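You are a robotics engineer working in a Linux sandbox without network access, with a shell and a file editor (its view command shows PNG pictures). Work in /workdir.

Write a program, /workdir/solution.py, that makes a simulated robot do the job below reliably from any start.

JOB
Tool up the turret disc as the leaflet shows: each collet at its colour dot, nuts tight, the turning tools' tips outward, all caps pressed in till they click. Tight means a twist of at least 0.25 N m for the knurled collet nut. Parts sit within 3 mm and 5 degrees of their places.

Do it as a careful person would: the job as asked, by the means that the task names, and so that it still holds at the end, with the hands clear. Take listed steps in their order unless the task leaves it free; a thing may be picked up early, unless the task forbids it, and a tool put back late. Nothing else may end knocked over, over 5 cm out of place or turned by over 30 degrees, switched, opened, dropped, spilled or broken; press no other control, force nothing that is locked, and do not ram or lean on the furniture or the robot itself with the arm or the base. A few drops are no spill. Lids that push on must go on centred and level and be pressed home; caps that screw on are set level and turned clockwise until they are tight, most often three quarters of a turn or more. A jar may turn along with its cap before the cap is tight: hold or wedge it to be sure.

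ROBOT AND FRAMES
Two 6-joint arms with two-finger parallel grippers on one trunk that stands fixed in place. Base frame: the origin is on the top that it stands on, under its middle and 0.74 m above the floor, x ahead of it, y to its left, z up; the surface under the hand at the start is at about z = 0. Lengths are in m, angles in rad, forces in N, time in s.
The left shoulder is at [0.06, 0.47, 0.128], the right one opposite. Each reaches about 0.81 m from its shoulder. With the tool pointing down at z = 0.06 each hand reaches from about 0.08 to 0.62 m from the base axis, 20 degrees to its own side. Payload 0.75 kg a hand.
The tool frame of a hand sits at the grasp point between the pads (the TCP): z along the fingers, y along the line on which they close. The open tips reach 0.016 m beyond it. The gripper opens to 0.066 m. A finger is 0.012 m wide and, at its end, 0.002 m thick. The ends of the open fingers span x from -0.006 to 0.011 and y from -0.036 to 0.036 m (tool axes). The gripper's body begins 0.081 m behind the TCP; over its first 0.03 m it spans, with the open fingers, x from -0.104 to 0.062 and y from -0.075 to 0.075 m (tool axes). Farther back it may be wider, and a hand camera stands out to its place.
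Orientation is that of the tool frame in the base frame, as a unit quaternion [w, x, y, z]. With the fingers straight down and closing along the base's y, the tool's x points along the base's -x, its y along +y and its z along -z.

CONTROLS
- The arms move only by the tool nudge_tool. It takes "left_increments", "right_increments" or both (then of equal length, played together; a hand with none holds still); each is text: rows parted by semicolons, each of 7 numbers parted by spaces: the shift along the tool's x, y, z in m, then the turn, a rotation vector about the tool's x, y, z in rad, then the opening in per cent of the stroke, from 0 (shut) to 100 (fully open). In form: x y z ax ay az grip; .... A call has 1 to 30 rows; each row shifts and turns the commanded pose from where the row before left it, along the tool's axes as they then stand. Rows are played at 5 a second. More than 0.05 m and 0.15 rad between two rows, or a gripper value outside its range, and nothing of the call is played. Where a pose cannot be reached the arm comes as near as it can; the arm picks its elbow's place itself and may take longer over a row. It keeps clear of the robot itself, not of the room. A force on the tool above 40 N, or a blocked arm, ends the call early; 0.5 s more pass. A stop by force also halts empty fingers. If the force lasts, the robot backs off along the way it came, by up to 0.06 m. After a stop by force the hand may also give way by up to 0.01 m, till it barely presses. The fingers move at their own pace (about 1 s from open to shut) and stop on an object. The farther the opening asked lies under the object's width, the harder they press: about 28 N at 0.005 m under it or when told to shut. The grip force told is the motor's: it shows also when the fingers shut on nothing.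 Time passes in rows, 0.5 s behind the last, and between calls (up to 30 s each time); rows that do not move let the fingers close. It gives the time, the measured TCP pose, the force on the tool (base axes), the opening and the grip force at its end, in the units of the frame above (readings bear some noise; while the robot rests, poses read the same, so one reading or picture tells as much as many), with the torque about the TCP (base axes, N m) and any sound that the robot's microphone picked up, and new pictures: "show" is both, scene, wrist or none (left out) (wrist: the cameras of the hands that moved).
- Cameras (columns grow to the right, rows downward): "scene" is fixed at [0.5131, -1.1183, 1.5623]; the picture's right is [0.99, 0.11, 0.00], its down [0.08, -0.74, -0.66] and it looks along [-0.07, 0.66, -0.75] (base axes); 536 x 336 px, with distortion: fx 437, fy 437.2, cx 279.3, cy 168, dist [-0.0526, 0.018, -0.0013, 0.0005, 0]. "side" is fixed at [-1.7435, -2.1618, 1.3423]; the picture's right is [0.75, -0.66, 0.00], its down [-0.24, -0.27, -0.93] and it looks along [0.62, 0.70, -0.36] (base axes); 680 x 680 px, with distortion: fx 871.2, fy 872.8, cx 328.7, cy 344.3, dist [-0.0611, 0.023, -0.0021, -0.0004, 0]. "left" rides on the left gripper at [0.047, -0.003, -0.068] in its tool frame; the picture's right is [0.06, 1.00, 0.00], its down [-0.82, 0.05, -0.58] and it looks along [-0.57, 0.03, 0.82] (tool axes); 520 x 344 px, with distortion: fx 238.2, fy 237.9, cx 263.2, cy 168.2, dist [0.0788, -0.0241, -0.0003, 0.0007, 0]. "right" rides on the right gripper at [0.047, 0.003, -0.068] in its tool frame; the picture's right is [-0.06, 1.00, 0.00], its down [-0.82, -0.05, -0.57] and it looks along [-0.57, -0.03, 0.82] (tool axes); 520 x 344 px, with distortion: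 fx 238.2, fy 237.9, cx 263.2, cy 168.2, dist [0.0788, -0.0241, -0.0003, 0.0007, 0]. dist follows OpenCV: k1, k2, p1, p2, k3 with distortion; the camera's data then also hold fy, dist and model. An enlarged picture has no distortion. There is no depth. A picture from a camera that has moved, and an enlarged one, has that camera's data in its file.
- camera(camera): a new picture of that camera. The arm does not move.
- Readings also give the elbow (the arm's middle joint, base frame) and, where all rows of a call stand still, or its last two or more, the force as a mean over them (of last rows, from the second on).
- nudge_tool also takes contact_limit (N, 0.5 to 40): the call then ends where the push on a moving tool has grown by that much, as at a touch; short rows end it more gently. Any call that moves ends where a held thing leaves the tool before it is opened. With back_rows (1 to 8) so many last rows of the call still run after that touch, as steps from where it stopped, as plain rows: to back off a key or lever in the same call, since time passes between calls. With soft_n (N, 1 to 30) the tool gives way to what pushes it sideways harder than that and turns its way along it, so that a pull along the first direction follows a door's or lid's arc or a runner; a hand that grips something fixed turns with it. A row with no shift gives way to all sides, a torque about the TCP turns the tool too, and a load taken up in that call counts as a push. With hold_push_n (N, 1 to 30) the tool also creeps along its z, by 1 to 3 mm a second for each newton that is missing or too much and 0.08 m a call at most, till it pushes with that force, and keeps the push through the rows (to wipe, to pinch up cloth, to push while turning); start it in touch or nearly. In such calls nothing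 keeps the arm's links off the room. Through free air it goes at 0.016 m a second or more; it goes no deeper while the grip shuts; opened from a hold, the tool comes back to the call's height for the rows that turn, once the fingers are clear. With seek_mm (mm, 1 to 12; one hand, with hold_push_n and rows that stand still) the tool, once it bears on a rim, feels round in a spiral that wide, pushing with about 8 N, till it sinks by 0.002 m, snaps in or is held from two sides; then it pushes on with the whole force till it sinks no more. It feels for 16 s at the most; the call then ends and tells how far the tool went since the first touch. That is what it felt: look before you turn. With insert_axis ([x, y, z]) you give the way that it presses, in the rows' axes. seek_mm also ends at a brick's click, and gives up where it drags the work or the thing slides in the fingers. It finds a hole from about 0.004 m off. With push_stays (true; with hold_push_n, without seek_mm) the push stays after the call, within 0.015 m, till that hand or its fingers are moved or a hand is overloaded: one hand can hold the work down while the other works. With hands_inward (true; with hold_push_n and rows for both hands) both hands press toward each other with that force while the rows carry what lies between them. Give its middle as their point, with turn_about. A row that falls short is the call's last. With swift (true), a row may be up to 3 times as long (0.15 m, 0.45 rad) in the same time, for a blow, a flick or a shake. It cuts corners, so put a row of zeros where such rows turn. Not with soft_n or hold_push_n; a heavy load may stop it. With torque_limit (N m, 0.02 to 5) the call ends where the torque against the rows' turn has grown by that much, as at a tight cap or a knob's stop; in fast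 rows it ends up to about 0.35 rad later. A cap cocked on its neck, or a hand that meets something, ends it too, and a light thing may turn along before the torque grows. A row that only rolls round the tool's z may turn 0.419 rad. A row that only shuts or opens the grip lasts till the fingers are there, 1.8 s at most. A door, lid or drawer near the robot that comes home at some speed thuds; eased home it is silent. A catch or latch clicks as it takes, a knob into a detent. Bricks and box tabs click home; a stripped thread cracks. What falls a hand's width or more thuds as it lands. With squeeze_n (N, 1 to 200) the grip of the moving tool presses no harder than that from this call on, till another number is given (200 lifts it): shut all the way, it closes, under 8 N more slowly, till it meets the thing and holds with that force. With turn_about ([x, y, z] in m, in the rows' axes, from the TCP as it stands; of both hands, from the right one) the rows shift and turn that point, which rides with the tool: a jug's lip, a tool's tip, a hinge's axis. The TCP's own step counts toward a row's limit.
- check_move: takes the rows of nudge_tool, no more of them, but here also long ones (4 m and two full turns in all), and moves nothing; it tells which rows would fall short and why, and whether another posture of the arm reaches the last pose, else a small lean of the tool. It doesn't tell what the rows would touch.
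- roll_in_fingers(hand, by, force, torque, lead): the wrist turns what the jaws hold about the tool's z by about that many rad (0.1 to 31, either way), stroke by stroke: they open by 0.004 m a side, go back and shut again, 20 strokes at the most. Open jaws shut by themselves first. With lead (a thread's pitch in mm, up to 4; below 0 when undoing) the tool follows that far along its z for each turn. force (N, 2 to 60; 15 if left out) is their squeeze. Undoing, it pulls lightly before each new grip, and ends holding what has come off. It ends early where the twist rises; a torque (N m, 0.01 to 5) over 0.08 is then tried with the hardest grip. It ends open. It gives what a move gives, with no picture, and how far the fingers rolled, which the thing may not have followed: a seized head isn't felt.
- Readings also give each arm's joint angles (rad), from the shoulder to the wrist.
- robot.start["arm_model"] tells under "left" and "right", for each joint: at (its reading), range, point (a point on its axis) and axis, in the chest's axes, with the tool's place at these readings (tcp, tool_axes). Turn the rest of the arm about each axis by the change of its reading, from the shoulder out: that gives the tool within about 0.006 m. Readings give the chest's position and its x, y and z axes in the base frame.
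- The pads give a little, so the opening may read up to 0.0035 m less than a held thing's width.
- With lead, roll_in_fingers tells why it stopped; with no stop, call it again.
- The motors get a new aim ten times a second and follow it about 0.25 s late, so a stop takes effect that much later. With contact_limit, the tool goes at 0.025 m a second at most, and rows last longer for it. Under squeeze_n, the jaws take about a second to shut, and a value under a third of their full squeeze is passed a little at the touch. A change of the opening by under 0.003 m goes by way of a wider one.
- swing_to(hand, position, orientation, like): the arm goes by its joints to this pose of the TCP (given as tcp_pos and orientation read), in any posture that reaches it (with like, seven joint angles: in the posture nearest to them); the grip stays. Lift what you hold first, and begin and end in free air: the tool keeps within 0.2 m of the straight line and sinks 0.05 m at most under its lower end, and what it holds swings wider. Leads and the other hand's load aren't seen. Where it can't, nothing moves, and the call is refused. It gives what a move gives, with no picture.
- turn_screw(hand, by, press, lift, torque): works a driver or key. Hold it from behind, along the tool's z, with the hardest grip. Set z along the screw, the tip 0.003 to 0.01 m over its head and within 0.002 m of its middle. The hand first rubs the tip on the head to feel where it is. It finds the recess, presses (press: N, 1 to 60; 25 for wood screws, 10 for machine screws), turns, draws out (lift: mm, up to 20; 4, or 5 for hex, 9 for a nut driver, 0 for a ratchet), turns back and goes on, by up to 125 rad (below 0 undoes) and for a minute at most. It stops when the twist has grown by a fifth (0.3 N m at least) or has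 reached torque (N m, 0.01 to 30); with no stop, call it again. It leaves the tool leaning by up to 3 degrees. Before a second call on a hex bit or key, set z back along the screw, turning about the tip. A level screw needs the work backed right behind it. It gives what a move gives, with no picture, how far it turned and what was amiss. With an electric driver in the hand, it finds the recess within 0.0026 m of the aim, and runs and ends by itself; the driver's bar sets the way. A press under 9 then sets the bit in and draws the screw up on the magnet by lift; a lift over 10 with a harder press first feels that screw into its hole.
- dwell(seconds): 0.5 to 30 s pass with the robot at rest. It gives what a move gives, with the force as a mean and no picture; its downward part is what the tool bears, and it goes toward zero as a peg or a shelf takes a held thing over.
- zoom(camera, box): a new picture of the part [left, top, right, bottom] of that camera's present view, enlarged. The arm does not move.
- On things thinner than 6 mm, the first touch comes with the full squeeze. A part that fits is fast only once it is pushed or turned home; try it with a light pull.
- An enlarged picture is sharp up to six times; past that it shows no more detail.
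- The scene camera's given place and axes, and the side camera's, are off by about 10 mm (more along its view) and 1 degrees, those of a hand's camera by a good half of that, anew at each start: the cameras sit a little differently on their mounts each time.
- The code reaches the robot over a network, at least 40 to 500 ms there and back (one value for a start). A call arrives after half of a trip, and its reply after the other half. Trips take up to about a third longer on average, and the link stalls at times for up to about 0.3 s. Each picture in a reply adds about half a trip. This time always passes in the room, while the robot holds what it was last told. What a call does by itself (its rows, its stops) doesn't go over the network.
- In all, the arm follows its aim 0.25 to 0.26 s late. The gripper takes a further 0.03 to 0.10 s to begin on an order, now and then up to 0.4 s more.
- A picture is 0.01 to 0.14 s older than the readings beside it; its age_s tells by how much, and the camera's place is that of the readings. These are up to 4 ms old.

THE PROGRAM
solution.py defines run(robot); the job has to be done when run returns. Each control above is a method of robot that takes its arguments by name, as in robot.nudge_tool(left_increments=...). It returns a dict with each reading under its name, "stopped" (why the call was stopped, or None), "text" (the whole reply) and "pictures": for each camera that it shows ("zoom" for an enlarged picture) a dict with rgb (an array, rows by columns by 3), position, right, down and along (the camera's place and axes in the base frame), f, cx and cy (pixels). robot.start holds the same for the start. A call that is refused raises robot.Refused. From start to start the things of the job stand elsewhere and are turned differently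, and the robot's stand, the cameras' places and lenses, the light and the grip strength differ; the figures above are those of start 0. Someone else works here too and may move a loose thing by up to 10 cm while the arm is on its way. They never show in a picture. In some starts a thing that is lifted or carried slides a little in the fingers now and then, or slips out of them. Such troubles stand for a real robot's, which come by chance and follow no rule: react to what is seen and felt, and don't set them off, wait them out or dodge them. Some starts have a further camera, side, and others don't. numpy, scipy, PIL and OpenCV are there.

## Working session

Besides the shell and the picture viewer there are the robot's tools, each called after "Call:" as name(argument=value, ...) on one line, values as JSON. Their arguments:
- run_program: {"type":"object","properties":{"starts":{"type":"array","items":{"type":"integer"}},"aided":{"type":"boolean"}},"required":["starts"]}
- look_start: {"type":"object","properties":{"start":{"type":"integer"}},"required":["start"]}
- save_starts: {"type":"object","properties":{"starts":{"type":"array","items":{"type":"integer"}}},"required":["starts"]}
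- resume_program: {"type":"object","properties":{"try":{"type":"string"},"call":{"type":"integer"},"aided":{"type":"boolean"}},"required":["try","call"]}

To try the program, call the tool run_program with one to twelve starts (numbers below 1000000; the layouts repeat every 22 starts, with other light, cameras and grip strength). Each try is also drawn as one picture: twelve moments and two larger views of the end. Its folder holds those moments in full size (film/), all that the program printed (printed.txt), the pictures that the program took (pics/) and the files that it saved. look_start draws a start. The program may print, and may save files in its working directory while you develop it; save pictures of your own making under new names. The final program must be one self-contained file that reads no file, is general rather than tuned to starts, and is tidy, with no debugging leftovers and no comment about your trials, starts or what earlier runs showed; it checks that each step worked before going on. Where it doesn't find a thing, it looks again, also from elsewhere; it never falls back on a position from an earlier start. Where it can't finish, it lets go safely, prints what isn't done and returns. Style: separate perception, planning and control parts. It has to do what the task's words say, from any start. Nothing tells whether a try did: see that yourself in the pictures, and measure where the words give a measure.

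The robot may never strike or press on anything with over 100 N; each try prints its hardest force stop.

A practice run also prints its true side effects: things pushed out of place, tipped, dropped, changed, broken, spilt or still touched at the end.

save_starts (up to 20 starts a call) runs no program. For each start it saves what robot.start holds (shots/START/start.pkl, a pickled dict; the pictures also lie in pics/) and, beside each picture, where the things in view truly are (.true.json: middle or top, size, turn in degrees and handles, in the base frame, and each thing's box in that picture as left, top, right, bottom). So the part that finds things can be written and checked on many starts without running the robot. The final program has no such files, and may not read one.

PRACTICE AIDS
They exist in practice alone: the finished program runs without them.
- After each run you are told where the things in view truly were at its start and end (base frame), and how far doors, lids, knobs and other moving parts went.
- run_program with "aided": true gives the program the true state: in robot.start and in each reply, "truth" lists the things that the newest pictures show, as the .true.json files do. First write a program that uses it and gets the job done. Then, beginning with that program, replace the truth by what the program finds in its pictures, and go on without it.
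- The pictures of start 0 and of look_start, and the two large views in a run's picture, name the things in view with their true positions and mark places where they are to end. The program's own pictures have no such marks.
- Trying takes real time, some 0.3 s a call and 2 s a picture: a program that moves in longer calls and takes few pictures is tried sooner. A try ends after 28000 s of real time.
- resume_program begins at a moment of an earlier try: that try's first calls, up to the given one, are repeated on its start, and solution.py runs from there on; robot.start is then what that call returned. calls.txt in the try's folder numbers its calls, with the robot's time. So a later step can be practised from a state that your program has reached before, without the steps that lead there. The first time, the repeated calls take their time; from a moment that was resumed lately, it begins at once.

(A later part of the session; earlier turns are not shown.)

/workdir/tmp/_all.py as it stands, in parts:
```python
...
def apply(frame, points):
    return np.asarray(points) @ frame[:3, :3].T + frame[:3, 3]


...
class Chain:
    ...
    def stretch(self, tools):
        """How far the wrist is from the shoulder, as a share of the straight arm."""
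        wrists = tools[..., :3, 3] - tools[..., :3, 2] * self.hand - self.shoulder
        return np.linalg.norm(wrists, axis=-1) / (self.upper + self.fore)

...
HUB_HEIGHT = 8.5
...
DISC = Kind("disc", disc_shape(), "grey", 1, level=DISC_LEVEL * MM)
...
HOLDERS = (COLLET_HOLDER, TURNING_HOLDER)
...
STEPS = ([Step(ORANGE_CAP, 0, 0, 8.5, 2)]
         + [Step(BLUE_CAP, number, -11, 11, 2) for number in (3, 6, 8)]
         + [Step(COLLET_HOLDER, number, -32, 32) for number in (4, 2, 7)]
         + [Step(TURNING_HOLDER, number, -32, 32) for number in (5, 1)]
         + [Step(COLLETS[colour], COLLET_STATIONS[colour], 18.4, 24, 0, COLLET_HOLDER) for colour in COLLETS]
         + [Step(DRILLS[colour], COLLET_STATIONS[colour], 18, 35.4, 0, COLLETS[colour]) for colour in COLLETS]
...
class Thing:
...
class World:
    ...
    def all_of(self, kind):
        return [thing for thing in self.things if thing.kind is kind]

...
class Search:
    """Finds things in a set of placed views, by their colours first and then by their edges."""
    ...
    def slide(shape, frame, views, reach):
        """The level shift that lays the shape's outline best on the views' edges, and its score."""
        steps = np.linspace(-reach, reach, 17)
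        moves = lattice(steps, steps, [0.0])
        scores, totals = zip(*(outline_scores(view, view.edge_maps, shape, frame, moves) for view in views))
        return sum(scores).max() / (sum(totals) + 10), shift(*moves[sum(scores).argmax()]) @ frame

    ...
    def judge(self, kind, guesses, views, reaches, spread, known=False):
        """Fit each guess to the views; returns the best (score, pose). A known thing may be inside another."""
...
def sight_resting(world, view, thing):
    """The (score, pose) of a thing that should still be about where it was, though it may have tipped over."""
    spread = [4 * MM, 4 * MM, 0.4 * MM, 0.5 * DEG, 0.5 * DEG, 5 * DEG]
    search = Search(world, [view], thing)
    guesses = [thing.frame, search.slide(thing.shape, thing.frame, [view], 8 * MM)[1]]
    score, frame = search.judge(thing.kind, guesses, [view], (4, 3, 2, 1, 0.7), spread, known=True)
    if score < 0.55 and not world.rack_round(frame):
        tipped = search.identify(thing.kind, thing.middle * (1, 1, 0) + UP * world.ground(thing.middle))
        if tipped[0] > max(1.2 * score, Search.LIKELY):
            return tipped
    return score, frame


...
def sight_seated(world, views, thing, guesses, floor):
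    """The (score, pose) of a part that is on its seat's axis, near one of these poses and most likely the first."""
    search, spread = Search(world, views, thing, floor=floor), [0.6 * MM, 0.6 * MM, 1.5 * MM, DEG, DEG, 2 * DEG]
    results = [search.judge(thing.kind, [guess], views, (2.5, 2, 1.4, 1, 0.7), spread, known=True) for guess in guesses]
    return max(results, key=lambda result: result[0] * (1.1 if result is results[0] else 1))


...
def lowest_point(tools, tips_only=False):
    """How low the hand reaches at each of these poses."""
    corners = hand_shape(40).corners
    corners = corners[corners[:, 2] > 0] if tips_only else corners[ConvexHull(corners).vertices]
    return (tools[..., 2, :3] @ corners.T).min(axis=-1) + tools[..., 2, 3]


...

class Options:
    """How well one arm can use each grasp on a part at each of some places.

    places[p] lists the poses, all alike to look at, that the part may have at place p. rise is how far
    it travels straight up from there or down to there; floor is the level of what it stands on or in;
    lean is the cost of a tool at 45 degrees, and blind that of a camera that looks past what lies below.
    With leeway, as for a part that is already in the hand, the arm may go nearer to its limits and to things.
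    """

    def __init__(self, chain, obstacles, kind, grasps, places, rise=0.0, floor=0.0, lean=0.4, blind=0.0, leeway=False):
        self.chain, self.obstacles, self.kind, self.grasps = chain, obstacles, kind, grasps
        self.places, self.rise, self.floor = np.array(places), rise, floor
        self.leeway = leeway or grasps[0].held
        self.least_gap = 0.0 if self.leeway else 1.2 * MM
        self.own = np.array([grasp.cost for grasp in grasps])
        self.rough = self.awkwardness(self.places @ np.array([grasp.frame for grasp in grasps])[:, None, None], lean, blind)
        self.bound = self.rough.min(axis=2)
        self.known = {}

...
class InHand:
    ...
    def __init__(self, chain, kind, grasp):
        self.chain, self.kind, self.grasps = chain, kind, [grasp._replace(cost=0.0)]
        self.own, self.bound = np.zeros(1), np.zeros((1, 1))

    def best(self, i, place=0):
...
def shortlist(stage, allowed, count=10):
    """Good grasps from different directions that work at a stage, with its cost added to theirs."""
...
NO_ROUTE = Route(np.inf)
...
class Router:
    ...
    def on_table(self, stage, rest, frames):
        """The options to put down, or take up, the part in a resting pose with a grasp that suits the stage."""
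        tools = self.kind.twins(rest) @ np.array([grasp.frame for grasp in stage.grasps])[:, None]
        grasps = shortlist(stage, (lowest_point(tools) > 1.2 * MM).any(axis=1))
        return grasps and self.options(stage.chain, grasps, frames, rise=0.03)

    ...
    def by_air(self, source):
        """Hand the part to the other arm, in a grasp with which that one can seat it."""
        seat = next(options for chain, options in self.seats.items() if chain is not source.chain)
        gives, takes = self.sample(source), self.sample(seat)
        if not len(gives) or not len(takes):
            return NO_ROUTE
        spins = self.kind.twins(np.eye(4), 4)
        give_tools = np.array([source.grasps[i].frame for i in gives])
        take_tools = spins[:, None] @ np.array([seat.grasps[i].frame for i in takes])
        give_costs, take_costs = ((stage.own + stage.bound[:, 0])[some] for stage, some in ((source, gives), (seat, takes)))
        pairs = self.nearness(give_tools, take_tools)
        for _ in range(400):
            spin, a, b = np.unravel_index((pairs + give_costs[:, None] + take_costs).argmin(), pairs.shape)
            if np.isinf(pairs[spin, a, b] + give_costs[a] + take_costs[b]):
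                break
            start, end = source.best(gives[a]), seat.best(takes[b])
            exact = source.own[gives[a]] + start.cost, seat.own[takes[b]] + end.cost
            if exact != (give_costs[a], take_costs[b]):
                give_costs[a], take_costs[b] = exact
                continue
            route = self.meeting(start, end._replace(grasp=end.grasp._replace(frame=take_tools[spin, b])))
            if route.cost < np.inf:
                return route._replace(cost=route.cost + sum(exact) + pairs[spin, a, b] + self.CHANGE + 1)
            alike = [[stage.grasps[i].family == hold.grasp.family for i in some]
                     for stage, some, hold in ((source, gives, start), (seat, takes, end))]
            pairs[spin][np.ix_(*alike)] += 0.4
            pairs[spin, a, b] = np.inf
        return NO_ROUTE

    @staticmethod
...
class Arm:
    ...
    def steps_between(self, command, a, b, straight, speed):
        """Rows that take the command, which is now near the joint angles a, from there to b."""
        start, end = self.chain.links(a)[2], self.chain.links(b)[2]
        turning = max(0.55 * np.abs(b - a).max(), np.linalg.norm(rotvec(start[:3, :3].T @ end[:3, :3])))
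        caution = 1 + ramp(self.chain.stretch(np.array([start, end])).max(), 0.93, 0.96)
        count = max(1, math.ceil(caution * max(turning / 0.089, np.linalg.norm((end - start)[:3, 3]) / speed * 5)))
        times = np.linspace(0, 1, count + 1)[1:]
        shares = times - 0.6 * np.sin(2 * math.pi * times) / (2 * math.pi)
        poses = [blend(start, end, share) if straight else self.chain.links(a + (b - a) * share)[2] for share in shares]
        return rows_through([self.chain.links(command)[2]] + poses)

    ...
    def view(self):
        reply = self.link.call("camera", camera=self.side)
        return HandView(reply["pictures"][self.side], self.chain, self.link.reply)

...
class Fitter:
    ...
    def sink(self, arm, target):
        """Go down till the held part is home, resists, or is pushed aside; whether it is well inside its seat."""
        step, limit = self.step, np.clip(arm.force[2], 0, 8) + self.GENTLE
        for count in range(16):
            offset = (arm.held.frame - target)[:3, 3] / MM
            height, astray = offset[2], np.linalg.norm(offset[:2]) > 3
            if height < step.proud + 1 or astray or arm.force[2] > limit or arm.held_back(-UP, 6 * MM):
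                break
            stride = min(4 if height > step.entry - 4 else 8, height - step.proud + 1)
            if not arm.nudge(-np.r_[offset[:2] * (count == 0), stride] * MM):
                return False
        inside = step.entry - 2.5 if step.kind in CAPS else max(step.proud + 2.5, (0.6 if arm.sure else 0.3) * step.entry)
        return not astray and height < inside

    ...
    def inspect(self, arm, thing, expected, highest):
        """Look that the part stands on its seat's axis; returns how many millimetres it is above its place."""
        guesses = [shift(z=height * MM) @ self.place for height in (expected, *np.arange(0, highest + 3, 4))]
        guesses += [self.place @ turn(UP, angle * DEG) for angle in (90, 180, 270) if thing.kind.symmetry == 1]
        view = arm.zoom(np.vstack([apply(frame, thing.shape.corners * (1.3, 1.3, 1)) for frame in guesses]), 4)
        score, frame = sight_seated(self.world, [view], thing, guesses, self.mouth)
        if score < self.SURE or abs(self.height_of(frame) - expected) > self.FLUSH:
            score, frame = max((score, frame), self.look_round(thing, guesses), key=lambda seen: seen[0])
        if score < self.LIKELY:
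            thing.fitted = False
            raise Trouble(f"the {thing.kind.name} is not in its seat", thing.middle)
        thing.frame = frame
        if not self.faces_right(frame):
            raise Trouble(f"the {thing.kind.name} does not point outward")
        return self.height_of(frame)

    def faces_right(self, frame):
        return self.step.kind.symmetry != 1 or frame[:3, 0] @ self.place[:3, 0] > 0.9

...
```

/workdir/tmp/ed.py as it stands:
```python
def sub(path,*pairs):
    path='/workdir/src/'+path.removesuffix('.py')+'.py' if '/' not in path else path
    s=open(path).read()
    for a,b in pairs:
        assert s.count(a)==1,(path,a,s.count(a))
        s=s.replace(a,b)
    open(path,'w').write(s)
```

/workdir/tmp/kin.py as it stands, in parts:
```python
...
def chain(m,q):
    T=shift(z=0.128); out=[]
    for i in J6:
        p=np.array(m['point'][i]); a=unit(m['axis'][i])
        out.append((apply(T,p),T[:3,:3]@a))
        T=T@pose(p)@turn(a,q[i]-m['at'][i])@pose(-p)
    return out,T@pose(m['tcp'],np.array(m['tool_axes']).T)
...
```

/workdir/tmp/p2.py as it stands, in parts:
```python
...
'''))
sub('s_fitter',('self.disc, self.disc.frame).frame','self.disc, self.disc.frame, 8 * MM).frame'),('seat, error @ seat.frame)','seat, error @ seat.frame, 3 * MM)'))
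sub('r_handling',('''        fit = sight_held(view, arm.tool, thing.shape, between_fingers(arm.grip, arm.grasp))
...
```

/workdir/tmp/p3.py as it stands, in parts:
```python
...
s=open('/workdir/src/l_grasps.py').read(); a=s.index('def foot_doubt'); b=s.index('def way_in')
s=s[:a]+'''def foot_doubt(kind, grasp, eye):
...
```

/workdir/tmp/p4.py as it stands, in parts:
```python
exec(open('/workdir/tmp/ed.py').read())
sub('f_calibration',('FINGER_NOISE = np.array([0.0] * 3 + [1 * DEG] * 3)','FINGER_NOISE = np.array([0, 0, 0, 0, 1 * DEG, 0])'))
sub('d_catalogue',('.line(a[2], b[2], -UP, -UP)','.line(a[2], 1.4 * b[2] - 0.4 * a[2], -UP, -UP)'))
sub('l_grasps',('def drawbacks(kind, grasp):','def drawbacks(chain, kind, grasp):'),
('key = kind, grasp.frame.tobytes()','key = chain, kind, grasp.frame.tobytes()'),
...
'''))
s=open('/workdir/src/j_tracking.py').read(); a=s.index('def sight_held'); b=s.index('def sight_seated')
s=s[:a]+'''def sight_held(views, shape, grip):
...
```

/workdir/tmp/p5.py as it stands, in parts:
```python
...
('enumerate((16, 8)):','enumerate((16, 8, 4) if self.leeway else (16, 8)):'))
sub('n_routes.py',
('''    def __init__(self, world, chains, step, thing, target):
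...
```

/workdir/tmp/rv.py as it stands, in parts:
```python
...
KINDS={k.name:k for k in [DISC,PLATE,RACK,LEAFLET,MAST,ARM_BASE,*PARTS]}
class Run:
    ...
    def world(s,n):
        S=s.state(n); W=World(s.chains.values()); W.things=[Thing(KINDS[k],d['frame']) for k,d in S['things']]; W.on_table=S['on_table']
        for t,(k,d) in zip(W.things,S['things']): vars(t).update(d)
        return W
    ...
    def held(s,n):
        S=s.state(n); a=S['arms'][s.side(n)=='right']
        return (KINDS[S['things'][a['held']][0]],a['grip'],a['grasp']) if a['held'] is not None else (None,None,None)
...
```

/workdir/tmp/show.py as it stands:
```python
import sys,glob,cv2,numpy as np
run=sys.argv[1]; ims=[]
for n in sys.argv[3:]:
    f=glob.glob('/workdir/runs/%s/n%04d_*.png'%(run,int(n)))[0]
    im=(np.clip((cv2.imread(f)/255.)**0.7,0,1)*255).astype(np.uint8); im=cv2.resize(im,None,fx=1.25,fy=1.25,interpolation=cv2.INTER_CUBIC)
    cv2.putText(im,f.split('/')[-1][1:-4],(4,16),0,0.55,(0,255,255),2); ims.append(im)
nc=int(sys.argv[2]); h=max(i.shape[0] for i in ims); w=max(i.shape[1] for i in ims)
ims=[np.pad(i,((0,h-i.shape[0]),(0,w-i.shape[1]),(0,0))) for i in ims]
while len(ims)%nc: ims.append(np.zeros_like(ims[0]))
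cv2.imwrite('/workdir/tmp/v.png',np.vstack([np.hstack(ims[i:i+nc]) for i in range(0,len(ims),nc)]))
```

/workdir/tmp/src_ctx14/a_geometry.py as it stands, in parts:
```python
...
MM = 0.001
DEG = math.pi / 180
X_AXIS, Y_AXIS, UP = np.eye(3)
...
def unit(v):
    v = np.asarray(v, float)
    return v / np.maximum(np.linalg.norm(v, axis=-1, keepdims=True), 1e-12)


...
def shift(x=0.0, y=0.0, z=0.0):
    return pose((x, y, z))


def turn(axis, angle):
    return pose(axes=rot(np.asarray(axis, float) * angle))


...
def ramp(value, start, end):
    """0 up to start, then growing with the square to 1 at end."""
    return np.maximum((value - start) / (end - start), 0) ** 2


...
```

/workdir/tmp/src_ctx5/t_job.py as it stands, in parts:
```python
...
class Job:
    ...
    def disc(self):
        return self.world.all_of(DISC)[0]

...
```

```bash
cd /workdir && for s in 156 157 158 160 161 162; do echo "#### $s"; grep -n -B4 -A7 "TROUBLE" runs/040_start$s/dev.txt | grep -v "40 N\|passed its limit" | sed 's/^[0-9]*[-:]//' | cut -c1-150 | head -75; done; grep -A12 "== the spot drill" runs/040_start158/dev.txt | cut -c1-150
```

```text
#### 156
[159]     snap 
[166] == the blue cap at station 3 t=355 real 334
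[166] pick blue cap [278.4 578.2  11.9] up 1.0 l p0 h14 w32 c0.0 o48
[168]  pre 0.89 [ 0.3  0.3 -0.1]
[174] TROUBLE the fingers shut to 0 mm on the blue cap
[198] pick blue cap [363.1 621.7  15.6] up 1.0 l p0 h14 w32 c0.0 o48
[200]  pre 0.64 [ 2.5  0.5 -0.1]
[206]  grabbed gap 30.1 [-0.4 -0.2 -1.1  0.3 -0.2 -0.4]
[210] insert the blue cap at station 3 l p0 h15 w32 c0.3 o48
[212]  held 0.73 [-0.8  0.1  4.3] [-0.1 -0.1  0. ]
[214]  held 0.74 [-0.8  0.2  4.3] [-0.2 -0.1  0. ]
[217]  seat disc 0.66/97 [-0.5 -0.2  0.4]
-
[767]  done 0.48 [ 0.7  0.1 -0.6] tilt 0.3
[767] == the twist drill at station 4 t=1009 real 888
[767] pick twist drill [ 481.2 -119.4   41.8] up 1.0 r p50 h50 w10 c0.6 o26
[770]  pre 0.31 [ 5.9 -6.7  0. ]
[770] TROUBLE the twist drill is not where it was seen
[809] pick twist drill [ 480.  -121.5   42.5] up 1.0 r p50 h53 w10 c0.7 o26
[812]  pre 0.61 [ 1.2  0.  -0.1]
[819]  grabbed gap 8.6 [ 1.1 -0.5  0.2  0.2 -0.2 -0.4]
[823] insert the twist drill at station 4 r p49 h54 w10 c2.1 o26
[826]  held 0.51 [-0.5 -0.1 -0.3] [-0.1 -0.4 -0.1]
[828]  seat disc 0.61/260 [0.  1.  1.2]
[829]  seat yellow collet 0.60/53 [ 1.1 -0.1 -0. ]
-
[1370]  done 0.23 [-0.2 -0.4  0.8] tilt 0.5
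[1375]  done 0.37 [ 0.  -0.   0.3] tilt 0.4
[1375] == the threading tool at station 5 t=2099 real 1986
[1379]  done 0.11 [-0.3  0.5 -3.2] tilt 0.5
[1666] TROUBLE no hand can get at the threading tool
[1710]  done 0.11 [ 0.1 -0.3 -3.3] tilt 0.7
[2003] == clearing the hands t=3620 real 3524
#### 157
[180] == the blue cap at station 3 t=406 real 380
[180] pick blue cap [ 75.8 301.3  12.8] up 1.0 l p-19 h16 w32 c0.2 o48
[182]  pre 0.78 [ 0.  -0.6 -0.1]
[187]      a pose was out of reach
[187] TROUBLE something keeps the left hand from the blue cap
[210] pick blue cap [ 75.2 300.5  12.8] up 1.0 l p29 h16 w32 c0.3 o48
[213]  pre 0.86 [-0.2 -0.6  0. ]
[220]  grabbed gap 30.4 [ 0.8 -0.4 -0.2 -0.  -0.  -0.2]
[224] insert the blue cap at station 3 l p29 h17 w32 c0.9 o48
[227]  held 0.68 [-0.6  0.5  0.3] [0.1 0.1 0. ]
[229]  seat disc 0.71/111 [-0.5  0.3  0.2]
[238]  lower True (0.3, 0) 0.2,0.3,28 0.1,-0.5,25 -0.1,-0.3,22 -0.3,-0.1,18 -0.4,-0.2,14 0.0,0.3,12 -0.2,0.1,10(4N) 0.1,-0.4,7(4N) 0.0,-0.1,3
#### 158
[535] pick green collet [ 338.  -229.1   35.8] up 1.0 l p-59 h24 w25 c3.3 o41
[537]  pre 0.53 [  7.9 -13.1   0.5]
[537] pick green collet [ 345.9 -242.1   36.3] up 1.0 r p29 h16 w25 c1.1 o41
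[540]  pre 0.22 [-7.   7.8  0. ]
[540] TROUBLE the green collet is not where it was seen
[565] pick green collet [ 338.1 -229.4   35.5] up 1.0 l p-59 h24 w25 c3.3 o41
[568]  pre 0.33 [-1.3  1.3  0.1]
[575]  grabbed gap 24.0 [-0.3 -0.9 -0.3 -0.2 -0.1 -0.1]
[581] set down [460. 720.   0.] up 1.0 l p-60 h24 w25 c1.0 o41
[584]  held 0.30 [-3.5 -0.2 -2.6] [ 0.2  2.7 -0.3]
[586]  held 0.36 [-3.4 -0.5 -1.7] [ 0.3  5.9 -0.5]
[600] pick green collet [462.1 720.4  17.5] up 1.0 l p0 h27 w25 c0.0 o41
#### 160
[277]     snap 
[284] == the blue cap at station 8 t=504 real 425
[284] pick blue cap [180.7 276.3  12.4] up 1.0 l p0 h14 w32 c0.0 o48
[286]  pre 0.81 [-1.3 -1.   0.6]
[292] TROUBLE the fingers shut to 0 mm on the blue cap
[316] pick blue cap [123.9 222.6  14.2] up 1.0 l p0 h14 w32 c0.0 o48
[318]  pre 0.86 [-0.2 -1.5 -0.1]
[325]  grabbed gap 30.2 [ 0.1  0.2 -0.1 -0.   0.1  0.1]
[329] insert the blue cap at station 8 l p0 h14 w32 c0.0 o48
[331]  held 0.60 [-0.3 -0.   0.9] [0.  0.5 0. ]
[333]  seat disc 0.54/285 [ 0.4 -1.1  0.5]
[340]  lower False (0.3, 0) -2.4,-0.6,27 -0.1,-0.8,23 1.6,-1.5,20 2.1,-1.0,17 0.4,0.4,12 0.3,0.1,9(7N) 0.2,0.0,9(14N)
-
[484]  pre 0.61 [-1.5 -1.3 -0.6]
[491]  grabbed gap 30.2 [ 1.  -0.3  0.4  0.1  0.1  0.1]
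[498] insert the collet holder at station 7 l p40 h66 w32 c1.0 o48
[526] insert the collet holder at station 7 l p40 h66 w32 c1.1 o48
[529]  held 0.64 [-0.5  0.   1.5] [-0.3 -0.2  0.1]
[531]  seat disc 0.65/115 [-0.1 -0.8 -0.4]
[545]  lower True (0.3, 0) -0.3,-1.3,52 -0.1,-0.1,51 1.1,1.9,51 0.8,1.6,45 0.5,-0.0,39 0.7,0.2,37 0.3,0.3,34 0.4,1.0,32 0.4,0.7,31 -0.2,0.2,25 -0.1,0.
[551]  done 0.53 [-0.3  0.1 -1. ] tilt 0.5
[551] == the turning holder at station 5 t=852 real 709
[551] pick turning holder [247.7 440.2  38.6] up 1.0 l p39 h57 w32 c0.3 o48
#### 161
[840]  grabbed gap 10.8 [-1.  -0.   0.2 -0.2 -0.1 -1. ]
[844] set down [257.  -40.    5.9] up 0.0 r p59 h54 w12 c1.6 o28
[847]  held 0.14 [ 0.4 -0.2 -0. ] [-0.1  0.2 -0.1]
[848]      stopped in row 1 (right hand): the held thing left the tool; the comma
[848] TROUBLE the reamer slipped from the right hand
[900] pick reamer [226.3 -39.9   5.1] up -0.0 r p90 h18 w12 c0.7 o28
[902]  pre 0.52 [ 0.4 -0.5 -0. ]
[908]  grabbed gap 10.8 [-0.9  0.4 -0.3  0.1 -0.  -0.4]
[913] hand over [340.   41.5 188. ] r p89 h17 w12 c0.4 o24 | l p19 h47 w12 c0.3 o24
[915]  held 0.61 [ 0.2 -0.3 -0.2] [-0.   0.6 -0.4]
[917]  offer 0.37/23 [-0.   0.2 -0. ]
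[923]  grabbed gap 10.8 [-1.1  0.2 -0.3  0.3  0.1 -0.6]
#### 162
[311]  lower True (0.3, 0) 0.5,-0.2,27 0.0,0.5,24 0.4,1.0,20 0.7,0.5,16 0.7,0.4,12 0.6,-0.2,9(7N) 0.6,-0.1,4(5N) 0.6,0.1,1(6N)
[323]  done 0.86 [1.2 0.6 1.3] tilt 0.2
[332]     snap 
[337] == the blue cap at station 8 t=531 real 480
[337] TROUBLE no hand can get at the blue cap
[357] TROUBLE no hand can get at the blue cap
[378] pick blue cap [337.3 334.5  13.2] up 0.4 l p59 h20 w32 c4.1 o36
[380]  pre 0.76 [-0.2 -1.6  0.5]
[386]  grabbed gap 30.4 [-0.8  0.9  0.1  0.8  0.   0.3]
[390] insert the blue cap at station 8 l p60 h20 w32 c2.7 o48
[393]  held 0.75 [0.1 0.3 0.5] [ 0.1 -0.7  0.2]
[395]  seat disc 0.63/367 [ 0.9  0.7 -0.4]
[404]  lower True (0.3, 0) 1.4,-0.1,30 1.1,-0.0,26 -0.5,-0.2,23 -0.1,1.7,19 0.7,1.0,14 0.6,1.1,12 0.5,0.8,8 0.3,0.5,4 0.0,0.5,2(4N)
-
[1174]   stroke -64 tz -0.10 [ 2.5 -3.4  3.5] gap 40.1 [304.7  76.4 119.2]
[1180]   wrench True friction 0.06 -0.06 0.13 0.29 0.46
[1188]  done 0.61 [-0.2  0.7  1.3] tilt 0.8
[1188] == the facing tool at station 1 t=1795 real 1651
[1188] TROUBLE no hand can get at the facing tool
[1218] pick facing tool [ 452.2 -184.4   39.4] up 1.0 r p14 h55 w12 c5.5 o28
[1222]  pre 0.64 [-1.1 -0.5 -0.1]
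[1230]  grabbed gap 11.4 [ 0.4 -0.7 -0.7  0.1 -1.1 -0.6]
[1233]      stopped in row 1 (right hand): the held thing left the tool; the comma
[1233] TROUBLE the facing tool slipped from the right hand
[1264] pick facing tool [ 450.3 -182.2   39.4] up 1.0 r p59 h56 w12 c3.2 o28
[1267]  pre 0.76 [ 2.8  0.4 -0.1]
[1273]  grabbed gap 11.5 [ 0.7 -0.7  1.4  0.3  0.5 -0.2]
[1277] set down [143.8 -78.7   5.2] up 0.5 r p60 h56 w12 c0.0 o28
[1280]  held 0.72 [-1.3  0.2  0.4] [-0.5  0.6 -0.3]
[1333] pick facing tool [129.9 -99.9  17. ] up -0.0 r p110 h31 w12 c0.5 o28
[1335]  pre 0.71 [ 0.8  1.  -0.1]
[635] == the spot drill at station 2 t=1004 real 843
[635] pick spot drill [429.5 -68.4  35.4] up 1.0 r p-14 h45 w8 c0.1 o24
[638]  pre 0.54 [ 0.1  0.3 -0. ]
[645]  grabbed gap 6.7 [ 0.1 -0.8  0.4 -0.2 -0.3  0. ]
[650] insert the spot drill at station 2 r p-15 h44 w8 c0.2 o24
[652]  held 0.76 [-0.9 -0.1  0.7] [-0.2  0.1  0.1]
[654]  seat disc 0.68/229 [0.2 0.3 0.3]
[655]  seat red collet 0.71/152 [0.2 0.4 0.1]
[669]  lower True (0.3, 0) 0.2,-0.4,51 0.3,-0.4,46 -0.0,-0.3,42 1.0,-0.2,40 -0.1,-0.1,34 0.6,-0.1,32 1.1,-0.2,29 0.4,0.2,20 0.4,0.1,14 0.9,0.6,9 1.3,0
[676]  done 0.41 [ 0.1  0.  -0.3] tilt 0.2
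[676] == the twist drill at station 4 t=1048 real 878
[676] pick twist drill [ 422.5 -115.5   42.1] up 1.0 r p39 h49 w10 c0.6 o26
[678]  pre 0.57 [-0.7 -1.   0. ]
```

```bash
cd /workdir && python tmp/show.py 040_start158 3 537 540 568 584 676 586; cp tmp/v.png tmp/v1.png; ls runs/040_start158/*_done.png | tail -4; python tmp/show.py 040_start156 2 770 812
```

```text
runs/040_start158/n1083_done.png
runs/040_start158/n1143_done.png
runs/040_start158/n1196_done.png
runs/040_start158/n1255_done.png
```

View /workdir/tmp/v1.png

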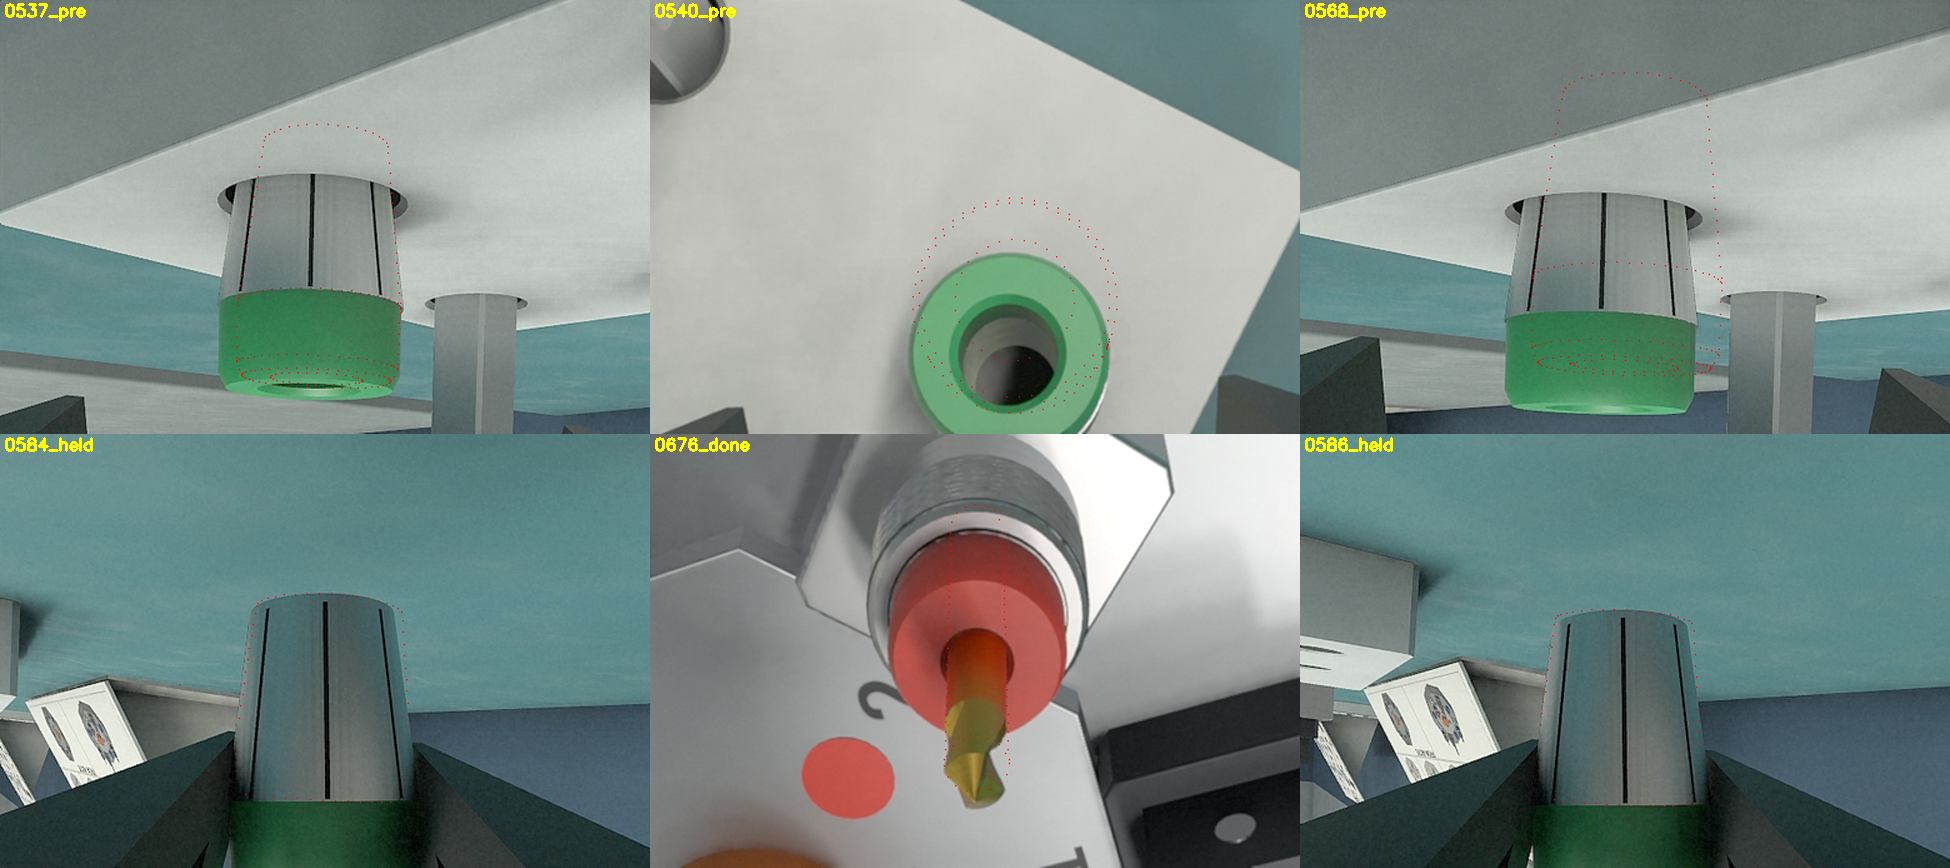

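View /workdir/runs/040_start158/film.png

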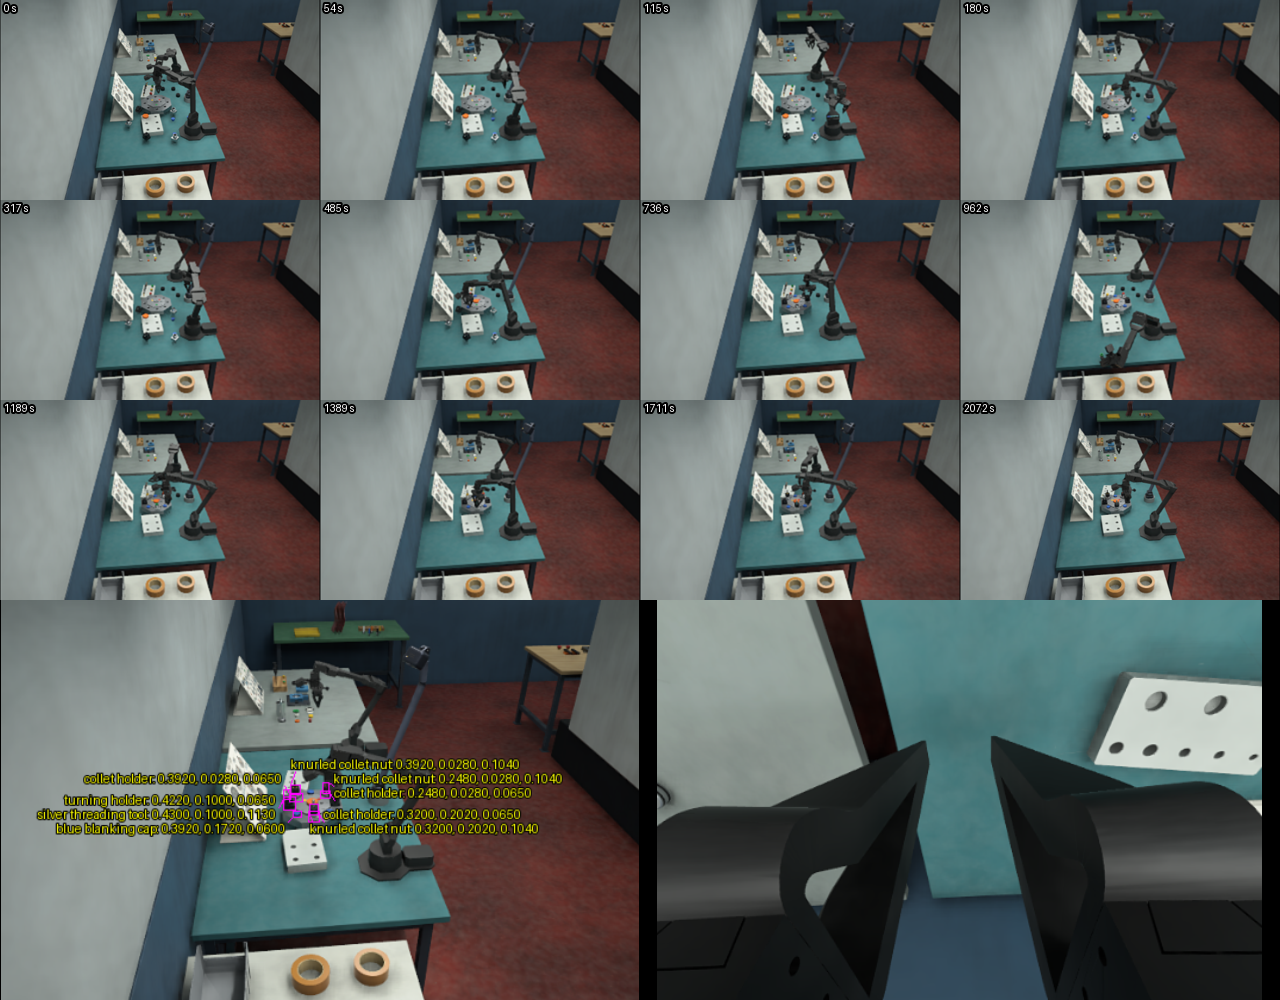

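```bash
cd /workdir && cat > tmp/e_a.py <<'EOF'
exec(open('/workdir/tmp/ed.py').read())
sub('n_routes',
("""        grasps = shortlist(stage, (lowest_point(tools) > 1.2 * MM).any(axis=1))
""","""        grasps = shortlist(stage, (lowest_point(tools) > stage.least_gap).any(axis=1))
"""),
("""        for _ in range(400):
            spin, a, b""","""        tries = 150
        while tries:
            spin, a, b"""),
("""            pairs[spin, a, b] = np.inf
        return NO_ROUTE""","""            pairs[spin, a, b] = np.inf
            tries -= 1
        return NO_ROUTE"""))
sub('l_grasps',
("""        self.own, self.bound = np.zeros(1), np.zeros((1, 1))
""","""        self.own, self.bound, self.least_gap = np.zeros(1), np.zeros((1, 1)), least_gap(True)
"""),
("""        self.least_gap = 0.0 if self.leeway else 1.2 * MM
""","""        self.least_gap = least_gap(self.leeway)
"""),
("""class Options:""","""def least_gap(leeway):
    return 0.0 if leeway else 1.2 * MM


class Options:"""))
sub('s_fitter',
("""            height, astray = offset[2], np.linalg.norm(offset[:2]) > 3
""","""            height = offset[2]
            astray = np.linalg.norm(offset[:2]) > 3 and not (step.kind.stands and height < step.entry - 8)
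"""),
("""        guesses += [self.place @ turn(UP, angle * DEG) for angle in (90, 180, 270) if thing.kind.symmetry == 1]
""","""        guesses += self.askew()
"""),
("""    def faces_right(self, frame):
""","""    def askew(self):
        \"\"\"The poses in which the part could sit turned wrongly: a tool in its pocket, a holder caught on the hub.\"\"\"
        if self.step.kind in HOLDERS:
            return [shift(z=(HUB_HEIGHT - 1) * MM) @ self.place @ turn(UP, angle * DEG) for angle in range(9, 90, 9)]
        return [self.place @ turn(UP, angle * DEG) for angle in (90, 180, 270) if self.step.kind.symmetry == 1]

    def faces_right(self, frame):
"""))
sub('p_arm',
("""        caution = 1 + ramp(self.chain.stretch(np.array([start, end])).max(), 0.93, 0.96)
""","""        heavy = self.held is not None and self.held.kind in HOLDERS
        caution = 1 + (1 + heavy) * ramp(self.chain.stretch(np.array([start, end])).max() + 0.03 * heavy, 0.93, 0.96)
"""))
sub('j_tracking',
("""    spread = [4 * MM, 4 * MM, 0.4 * MM, 0.5 * DEG, 0.5 * DEG, 5 * DEG]
    search = Search(world, [view], thing)
    guesses = [thing.frame, search.slide(thing.shape, thing.frame, [view], 8 * MM)[1]]
""","""    side_on = min(1.0, ramp(unit(view.frame[:3, 3] - thing.middle)[2], 0.7, 0.4))
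    spread = [4 * MM, 4 * MM, (0.4 + 2.5 * side_on) * MM, 0.5 * DEG, 0.5 * DEG, 5 * DEG]
    search = Search(world, [view], thing)
    guesses = [thing.frame, search.slide(thing.shape, thing.frame, [view], 8 * MM)[1]]
    guesses += [shift(z=z * MM) @ thing.frame for z in (-4, 4) if side_on]
"""))
EOF
python tmp/e_a.py; grep -n "def ramp" -A4 src/a_geometry.py; cat tmp/dev.py | head; cat tmp/t103.py
```

```text
84:def ramp(value, start, end):
85-    """0 up to start, then growing with the square to 1 at end."""
86-    return np.maximum((value - start) / (end - start), 0) ** 2
87-
88-
import glob,os,sys,pickle,json,time
_src=''.join(open(f).read()+'\n\n' for f in sorted(glob.glob('/workdir/src/*.py')) if os.path.basename(f)<os.environ.get('UPTO','z'))
open('/workdir/tmp/_all.py','w').write(_src)
exec(compile(_src,'/workdir/tmp/_all.py','exec'))
np.set_printoptions(precision=3,suppress=True,linewidth=170)
def draw(view,items,scale=2,box=None):
    im=cv2.resize(view.rgb[:,:,::-1],None,fx=scale,fy=scale,interpolation=cv2.INTER_CUBIC)
    cols=[(0,0,255),(0,255,255),(255,0,255),(0,255,0)]
    for k,(shape,T) in enumerate(items):
        _,px,_,_=outline_in(view,shape,T)
exec(open('/workdir/tmp/rv.py').read())
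for r in sorted(glob.glob('/workdir/runs/03[79]_start*/log.pkl')):
    R=Run(r.split('/')[-2]); out=[]
    for f in R.D['fits']:
        if len(f)>3 and 'tool' in f[3] and f[0] in R.files:
            n=f[0]; v=R.view(n); W=R.world(n); k=KINDS[f[3]]; th=(W.all_of(k) or [Thing(k,f[2])])[0]; th.frame=f[2]
            if f[1]=='pre':
                sc,F=sight_resting(W,v,th); out.append('%s%d %.2f A%.2f%s'%(k.name[0],n,sc,vivid_agreement([v],k.shape,F),' MOVED %.0f'%(k.shape.moved(F,f[2])/MM) if k.shape.moved(F,f[2])>3*MM else ''))
            else:
                s=[sight_seated(W,[v],th,[f[2]@turn(UP,a*DEG)],f[2][2,3]+.024)[0] for a in (0,90,180,270)]; out.append('%sDONE%d '%(k.name[0],n)+'/'.join('%.2f'%x for x in s))
    if out: print(r.split('/')[-2][-3:],' | '.join(out))
```

```bash
cd /workdir && python - <<'EOF'
exec(open('/workdir/tmp/ed.py').read())
sub('p_arm',("""        caution = 1 + (1 + heavy) * ramp(self.chain.stretch(np.array([start, end])).max() + 0.03 * heavy, 0.93, 0.96)
""","""        caution = min(4, 1 + ramp(self.chain.stretch(np.array([start, end])).max(), 0.93 - 0.04 * heavy, 0.96 - 0.04 * heavy))
"""))
EOF
cat > tmp/t111.py <<'EOF'
exec(open('/workdir/tmp/rv.py').read())
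def old(world, view, thing):
    spread = [4 * MM, 4 * MM, 0.4 * MM, 0.5 * DEG, 0.5 * DEG, 5 * DEG]
    search = Search(world, [view], thing)
    guesses = [thing.frame, search.slide(thing.shape, thing.frame, [view], 8 * MM)[1]]
    return search.judge(thing.kind, guesses, [view], (4, 3, 2, 1, 0.7), spread, known=True)
runs=sorted(glob.glob('/workdir/runs/039_start*/log.pkl')+glob.glob('/workdir/runs/04*_start*/log.pkl'))[int(sys.argv[1])::2]
for r in runs:
    R=Run(r.split('/')[-2])
    for f in R.D['fits']:
        if f[1]=='pre' and f[0] in R.files:
            n=f[0]; k=KINDS[f[3]]; W=R.world(n); mid=apply(f[2],k.shape.middle)
            ths=[t for t in W.all_of(k) if np.linalg.norm(t.middle-mid)<0.018]
            if not ths: continue
            th=ths[0]; v=R.view(n); el=unit(v.frame[:3,3]-th.middle)[2]
            if el>0.66: continue
            a=old(W,v,th); b=sight_resting(W,v,th)
            print(r.split('/')[-2][-3:],n,k.name,'el %.2f'%el,'%.2f'%a[0],np.round((apply(a[1],k.shape.middle)-th.middle)*1e3,1),'-> %.2f'%b[0],np.round((apply(b[1],k.shape.middle)-th.middle)*1e3,1),flush=True)
EOF
(python tmp/t111.py 0 > tmp/o0.txt & python tmp/t111.py 1 > tmp/o1.txt; wait); cat tmp/o0.txt tmp/o1.txt | sort -k6,6 | head -70
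```

```text
158 347 collet holder el -0.03 0.26 [-4.5  7.6  0.1] -> 0.50 [-2.4 -2.6 -1.1]
160 1219 threading tool el 0.01 0.45 [-7.5 -2.6 -0.3] -> 0.47 [-7.6 -3.2 -0.4]
162 1387 threading tool el 0.02 0.44 [-0.2 -1.8 -0.2] -> 0.45 [ 0.1 -2.3 -0.3]
155 1081 threading tool el 0.03 0.37 [-0.8 -8.3  0.1] -> 0.38 [-1.4 -6.6  0.6]
161 1341 threading tool el 0.06 0.48 [-1.  -2.7  0.4] -> 0.47 [-1.3 -3.3  0.5]
155 1083 threading tool el 0.07 0.42 [-1.1 -8.7  0.4] -> 0.44 [-1.3 -7.8  0.6]
160 1221 threading tool el 0.07 0.43 [-5.2  1.4 -0.4] -> 0.47 [-6.3 -1.8 -0.8]
152 461 turning holder el 0.16 0.66 [0.3 1.3 0.7] -> 0.69 [0.1 1.4 0.8]
158 568 green collet el 0.18 0.41 [ 0.5 -2.   0.8] -> 0.56 [-3.3  2.5  4.5]
147 521 turning holder el 0.20 0.59 [-1.1  0.3 -0.3] -> 0.58 [-1.2  0.3 -0.3]
151 393 collet holder el 0.21 0.42 [-6.6  5.   0. ] -> 0.60 [ 5.  -4.8  2.1]
158 537 green collet el 0.25 0.50 [  5.3 -14.2   0.6] -> 0.73 [-3.2  0.   4.3]
151 396 collet holder el 0.26 0.55 [ 3.  -0.7  0.6] -> 0.63 [ 2.1 -0.3  2.3]
151 399 collet holder el 0.26 0.44 [-5.1  2.2  0.2] -> 0.51 [-2.5  1.2  1.6]
154 372 collet holder el 0.26 0.54 [ 1.3  0.9 -0.3] -> 0.54 [ 1.4  1.  -0.4]
162 566 turning holder el 0.56 0.67 [-0.9  0.2  0.4] -> 0.68 [-0.8  0.1  0.6]
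156 855 reamer el 0.18 0.59 [ 1.1 -1.9  0. ] -> 0.61 [ 1.1 -1.9  1. ]
157 389 collet holder el 0.60 0.60 [ 0.2  1.2 -0.3] -> 0.61 [ 0.3  1.1 -0.3]
148 509 collet holder el 0.61 0.33 [-7.9  7.9  0. ] -> 0.72 [-7.4  6.3 -1.3]
154 260 blue cap el 0.63 0.83 [ 0.7 -1.   0.6] -> 0.84 [ 0.7 -0.9  0.7]
```

```bash
cd /workdir && cat > tmp/t112.py <<'EOF'
exec(open('/workdir/tmp/rv.py').read())
runs=sorted(glob.glob('/workdir/runs/039_start*/log.pkl')+glob.glob('/workdir/runs/04*_start*/log.pkl'))[int(sys.argv[1])::2]
for r in runs:
    R=Run(r.split('/')[-2]); out=[]
    for f in R.D['fits']:
        if f[1]=='done' and f[0] in R.files and 'holder' in f[3]:
            n=f[0]; k=KINDS[f[3]]; W=R.world(n); v=R.view(n); disc=W.all_of(DISC)[0].frame
            place=min((disc@s.place for s in STEPS if s.kind is k),key=lambda p:np.linalg.norm((p-f[2])[:2,3]))
            th=Thing(k,place); W.things=[t for t in W.things if t.fitted or t.kind is not k]+[th]
            g=[shift(z=h*MM)@place for h in (0,0,4,8)]; ask=[shift(z=7.5*MM)@place@turn(UP,a*DEG) for a in range(9,90,9)]
            t=time.time(); a=sight_seated(W,[v],th,g,place[2,3]+.032); b=sight_seated(W,[v],th,ask,place[2,3]+.032)
            out.append('%d %.2f/%.2f'%(n,a[0],b[0])+('!' if b[0]>1.1*a[0] else ''))
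    print(r.split('/')[-2][-3:],' | '.join(out),'%.1fs'%(time.time()-t),flush=True)
EOF
(python tmp/t112.py 0 > tmp/o0.txt & python tmp/t112.py 1 > tmp/o1.txt; wait); cat tmp/o0.txt tmp/o1.txt | sort
```

```text
147 342 0.48/0.23 | 417 0.50/0.24 | 475 0.52/0.30 | 517 0.48/0.27 | 609 0.57/0.30 0.6s
148 402 0.54/0.35 | 506 0.53/0.28 | 567 0.59/0.32 | 632 0.40/0.26 | 668 0.53/0.26 0.7s
149 385 0.19/0.14 0.7s
150 344 0.53/0.27 | 349 0.45/0.31 | 385 0.56/0.34 | 425 0.58/0.33 | 466 0.39/0.22 | 507 0.49/0.29 0.6s
151 390 0.59/0.29 | 433 0.52/0.33 | 501 0.60/0.34 | 540 0.46/0.26 | 580 0.53/0.27 0.8s
152 342 0.51/0.30 | 382 0.62/0.35 | 420 0.57/0.31 | 458 0.46/0.26 | 496 0.50/0.30 0.8s
153 334 0.48/0.24 | 430 0.55/0.32 | 486 0.57/0.28 | 624 0.24/0.19 | 708 0.42/0.29 | 714 0.26/0.23 | 817 0.54/0.28 0.7s
154 332 0.54/0.27 | 369 0.56/0.36 | 405 0.52/0.32 | 474 0.38/0.22 | 513 0.38/0.21 0.8s
155 363 0.52/0.26 | 401 0.53/0.32 | 435 0.56/0.31 | 468 0.41/0.28 | 510 0.27/0.27 0.8s
156 400 0.51/0.30 | 441 0.52/0.33 | 477 0.58/0.31 | 514 0.48/0.29 | 579 0.54/0.28 0.8s
157 387 0.53/0.25 | 444 0.54/0.29 | 482 0.59/0.30 | 522 0.47/0.28 | 567 0.37/0.20 0.8s
158 307 0.50/0.31 | 344 0.53/0.36 | 384 0.57/0.29 | 421 0.44/0.22 | 459 0.50/0.27 0.9s
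159 520 0.18/0.14 | 692 0.31/0.36! | 697 0.28/0.27 | 701 0.14/0.14 | 791 0.60/0.35 | 796 0.20/0.14 0.4s
160 437 0.50/0.31 | 481 0.49/0.26 | 551 0.54/0.31 | 587 0.33/0.25 | 623 0.53/0.30 0.7s
161 374 0.52/0.28 | 413 0.58/0.36 | 451 0.57/0.37 | 490 0.44/0.27 | 562 0.51/0.27 0.7s
162 447 0.54/0.28 | 485 0.57/0.32 | 520 0.61/0.35 | 564 0.47/0.24 | 601 0.49/0.24 0.3s
```

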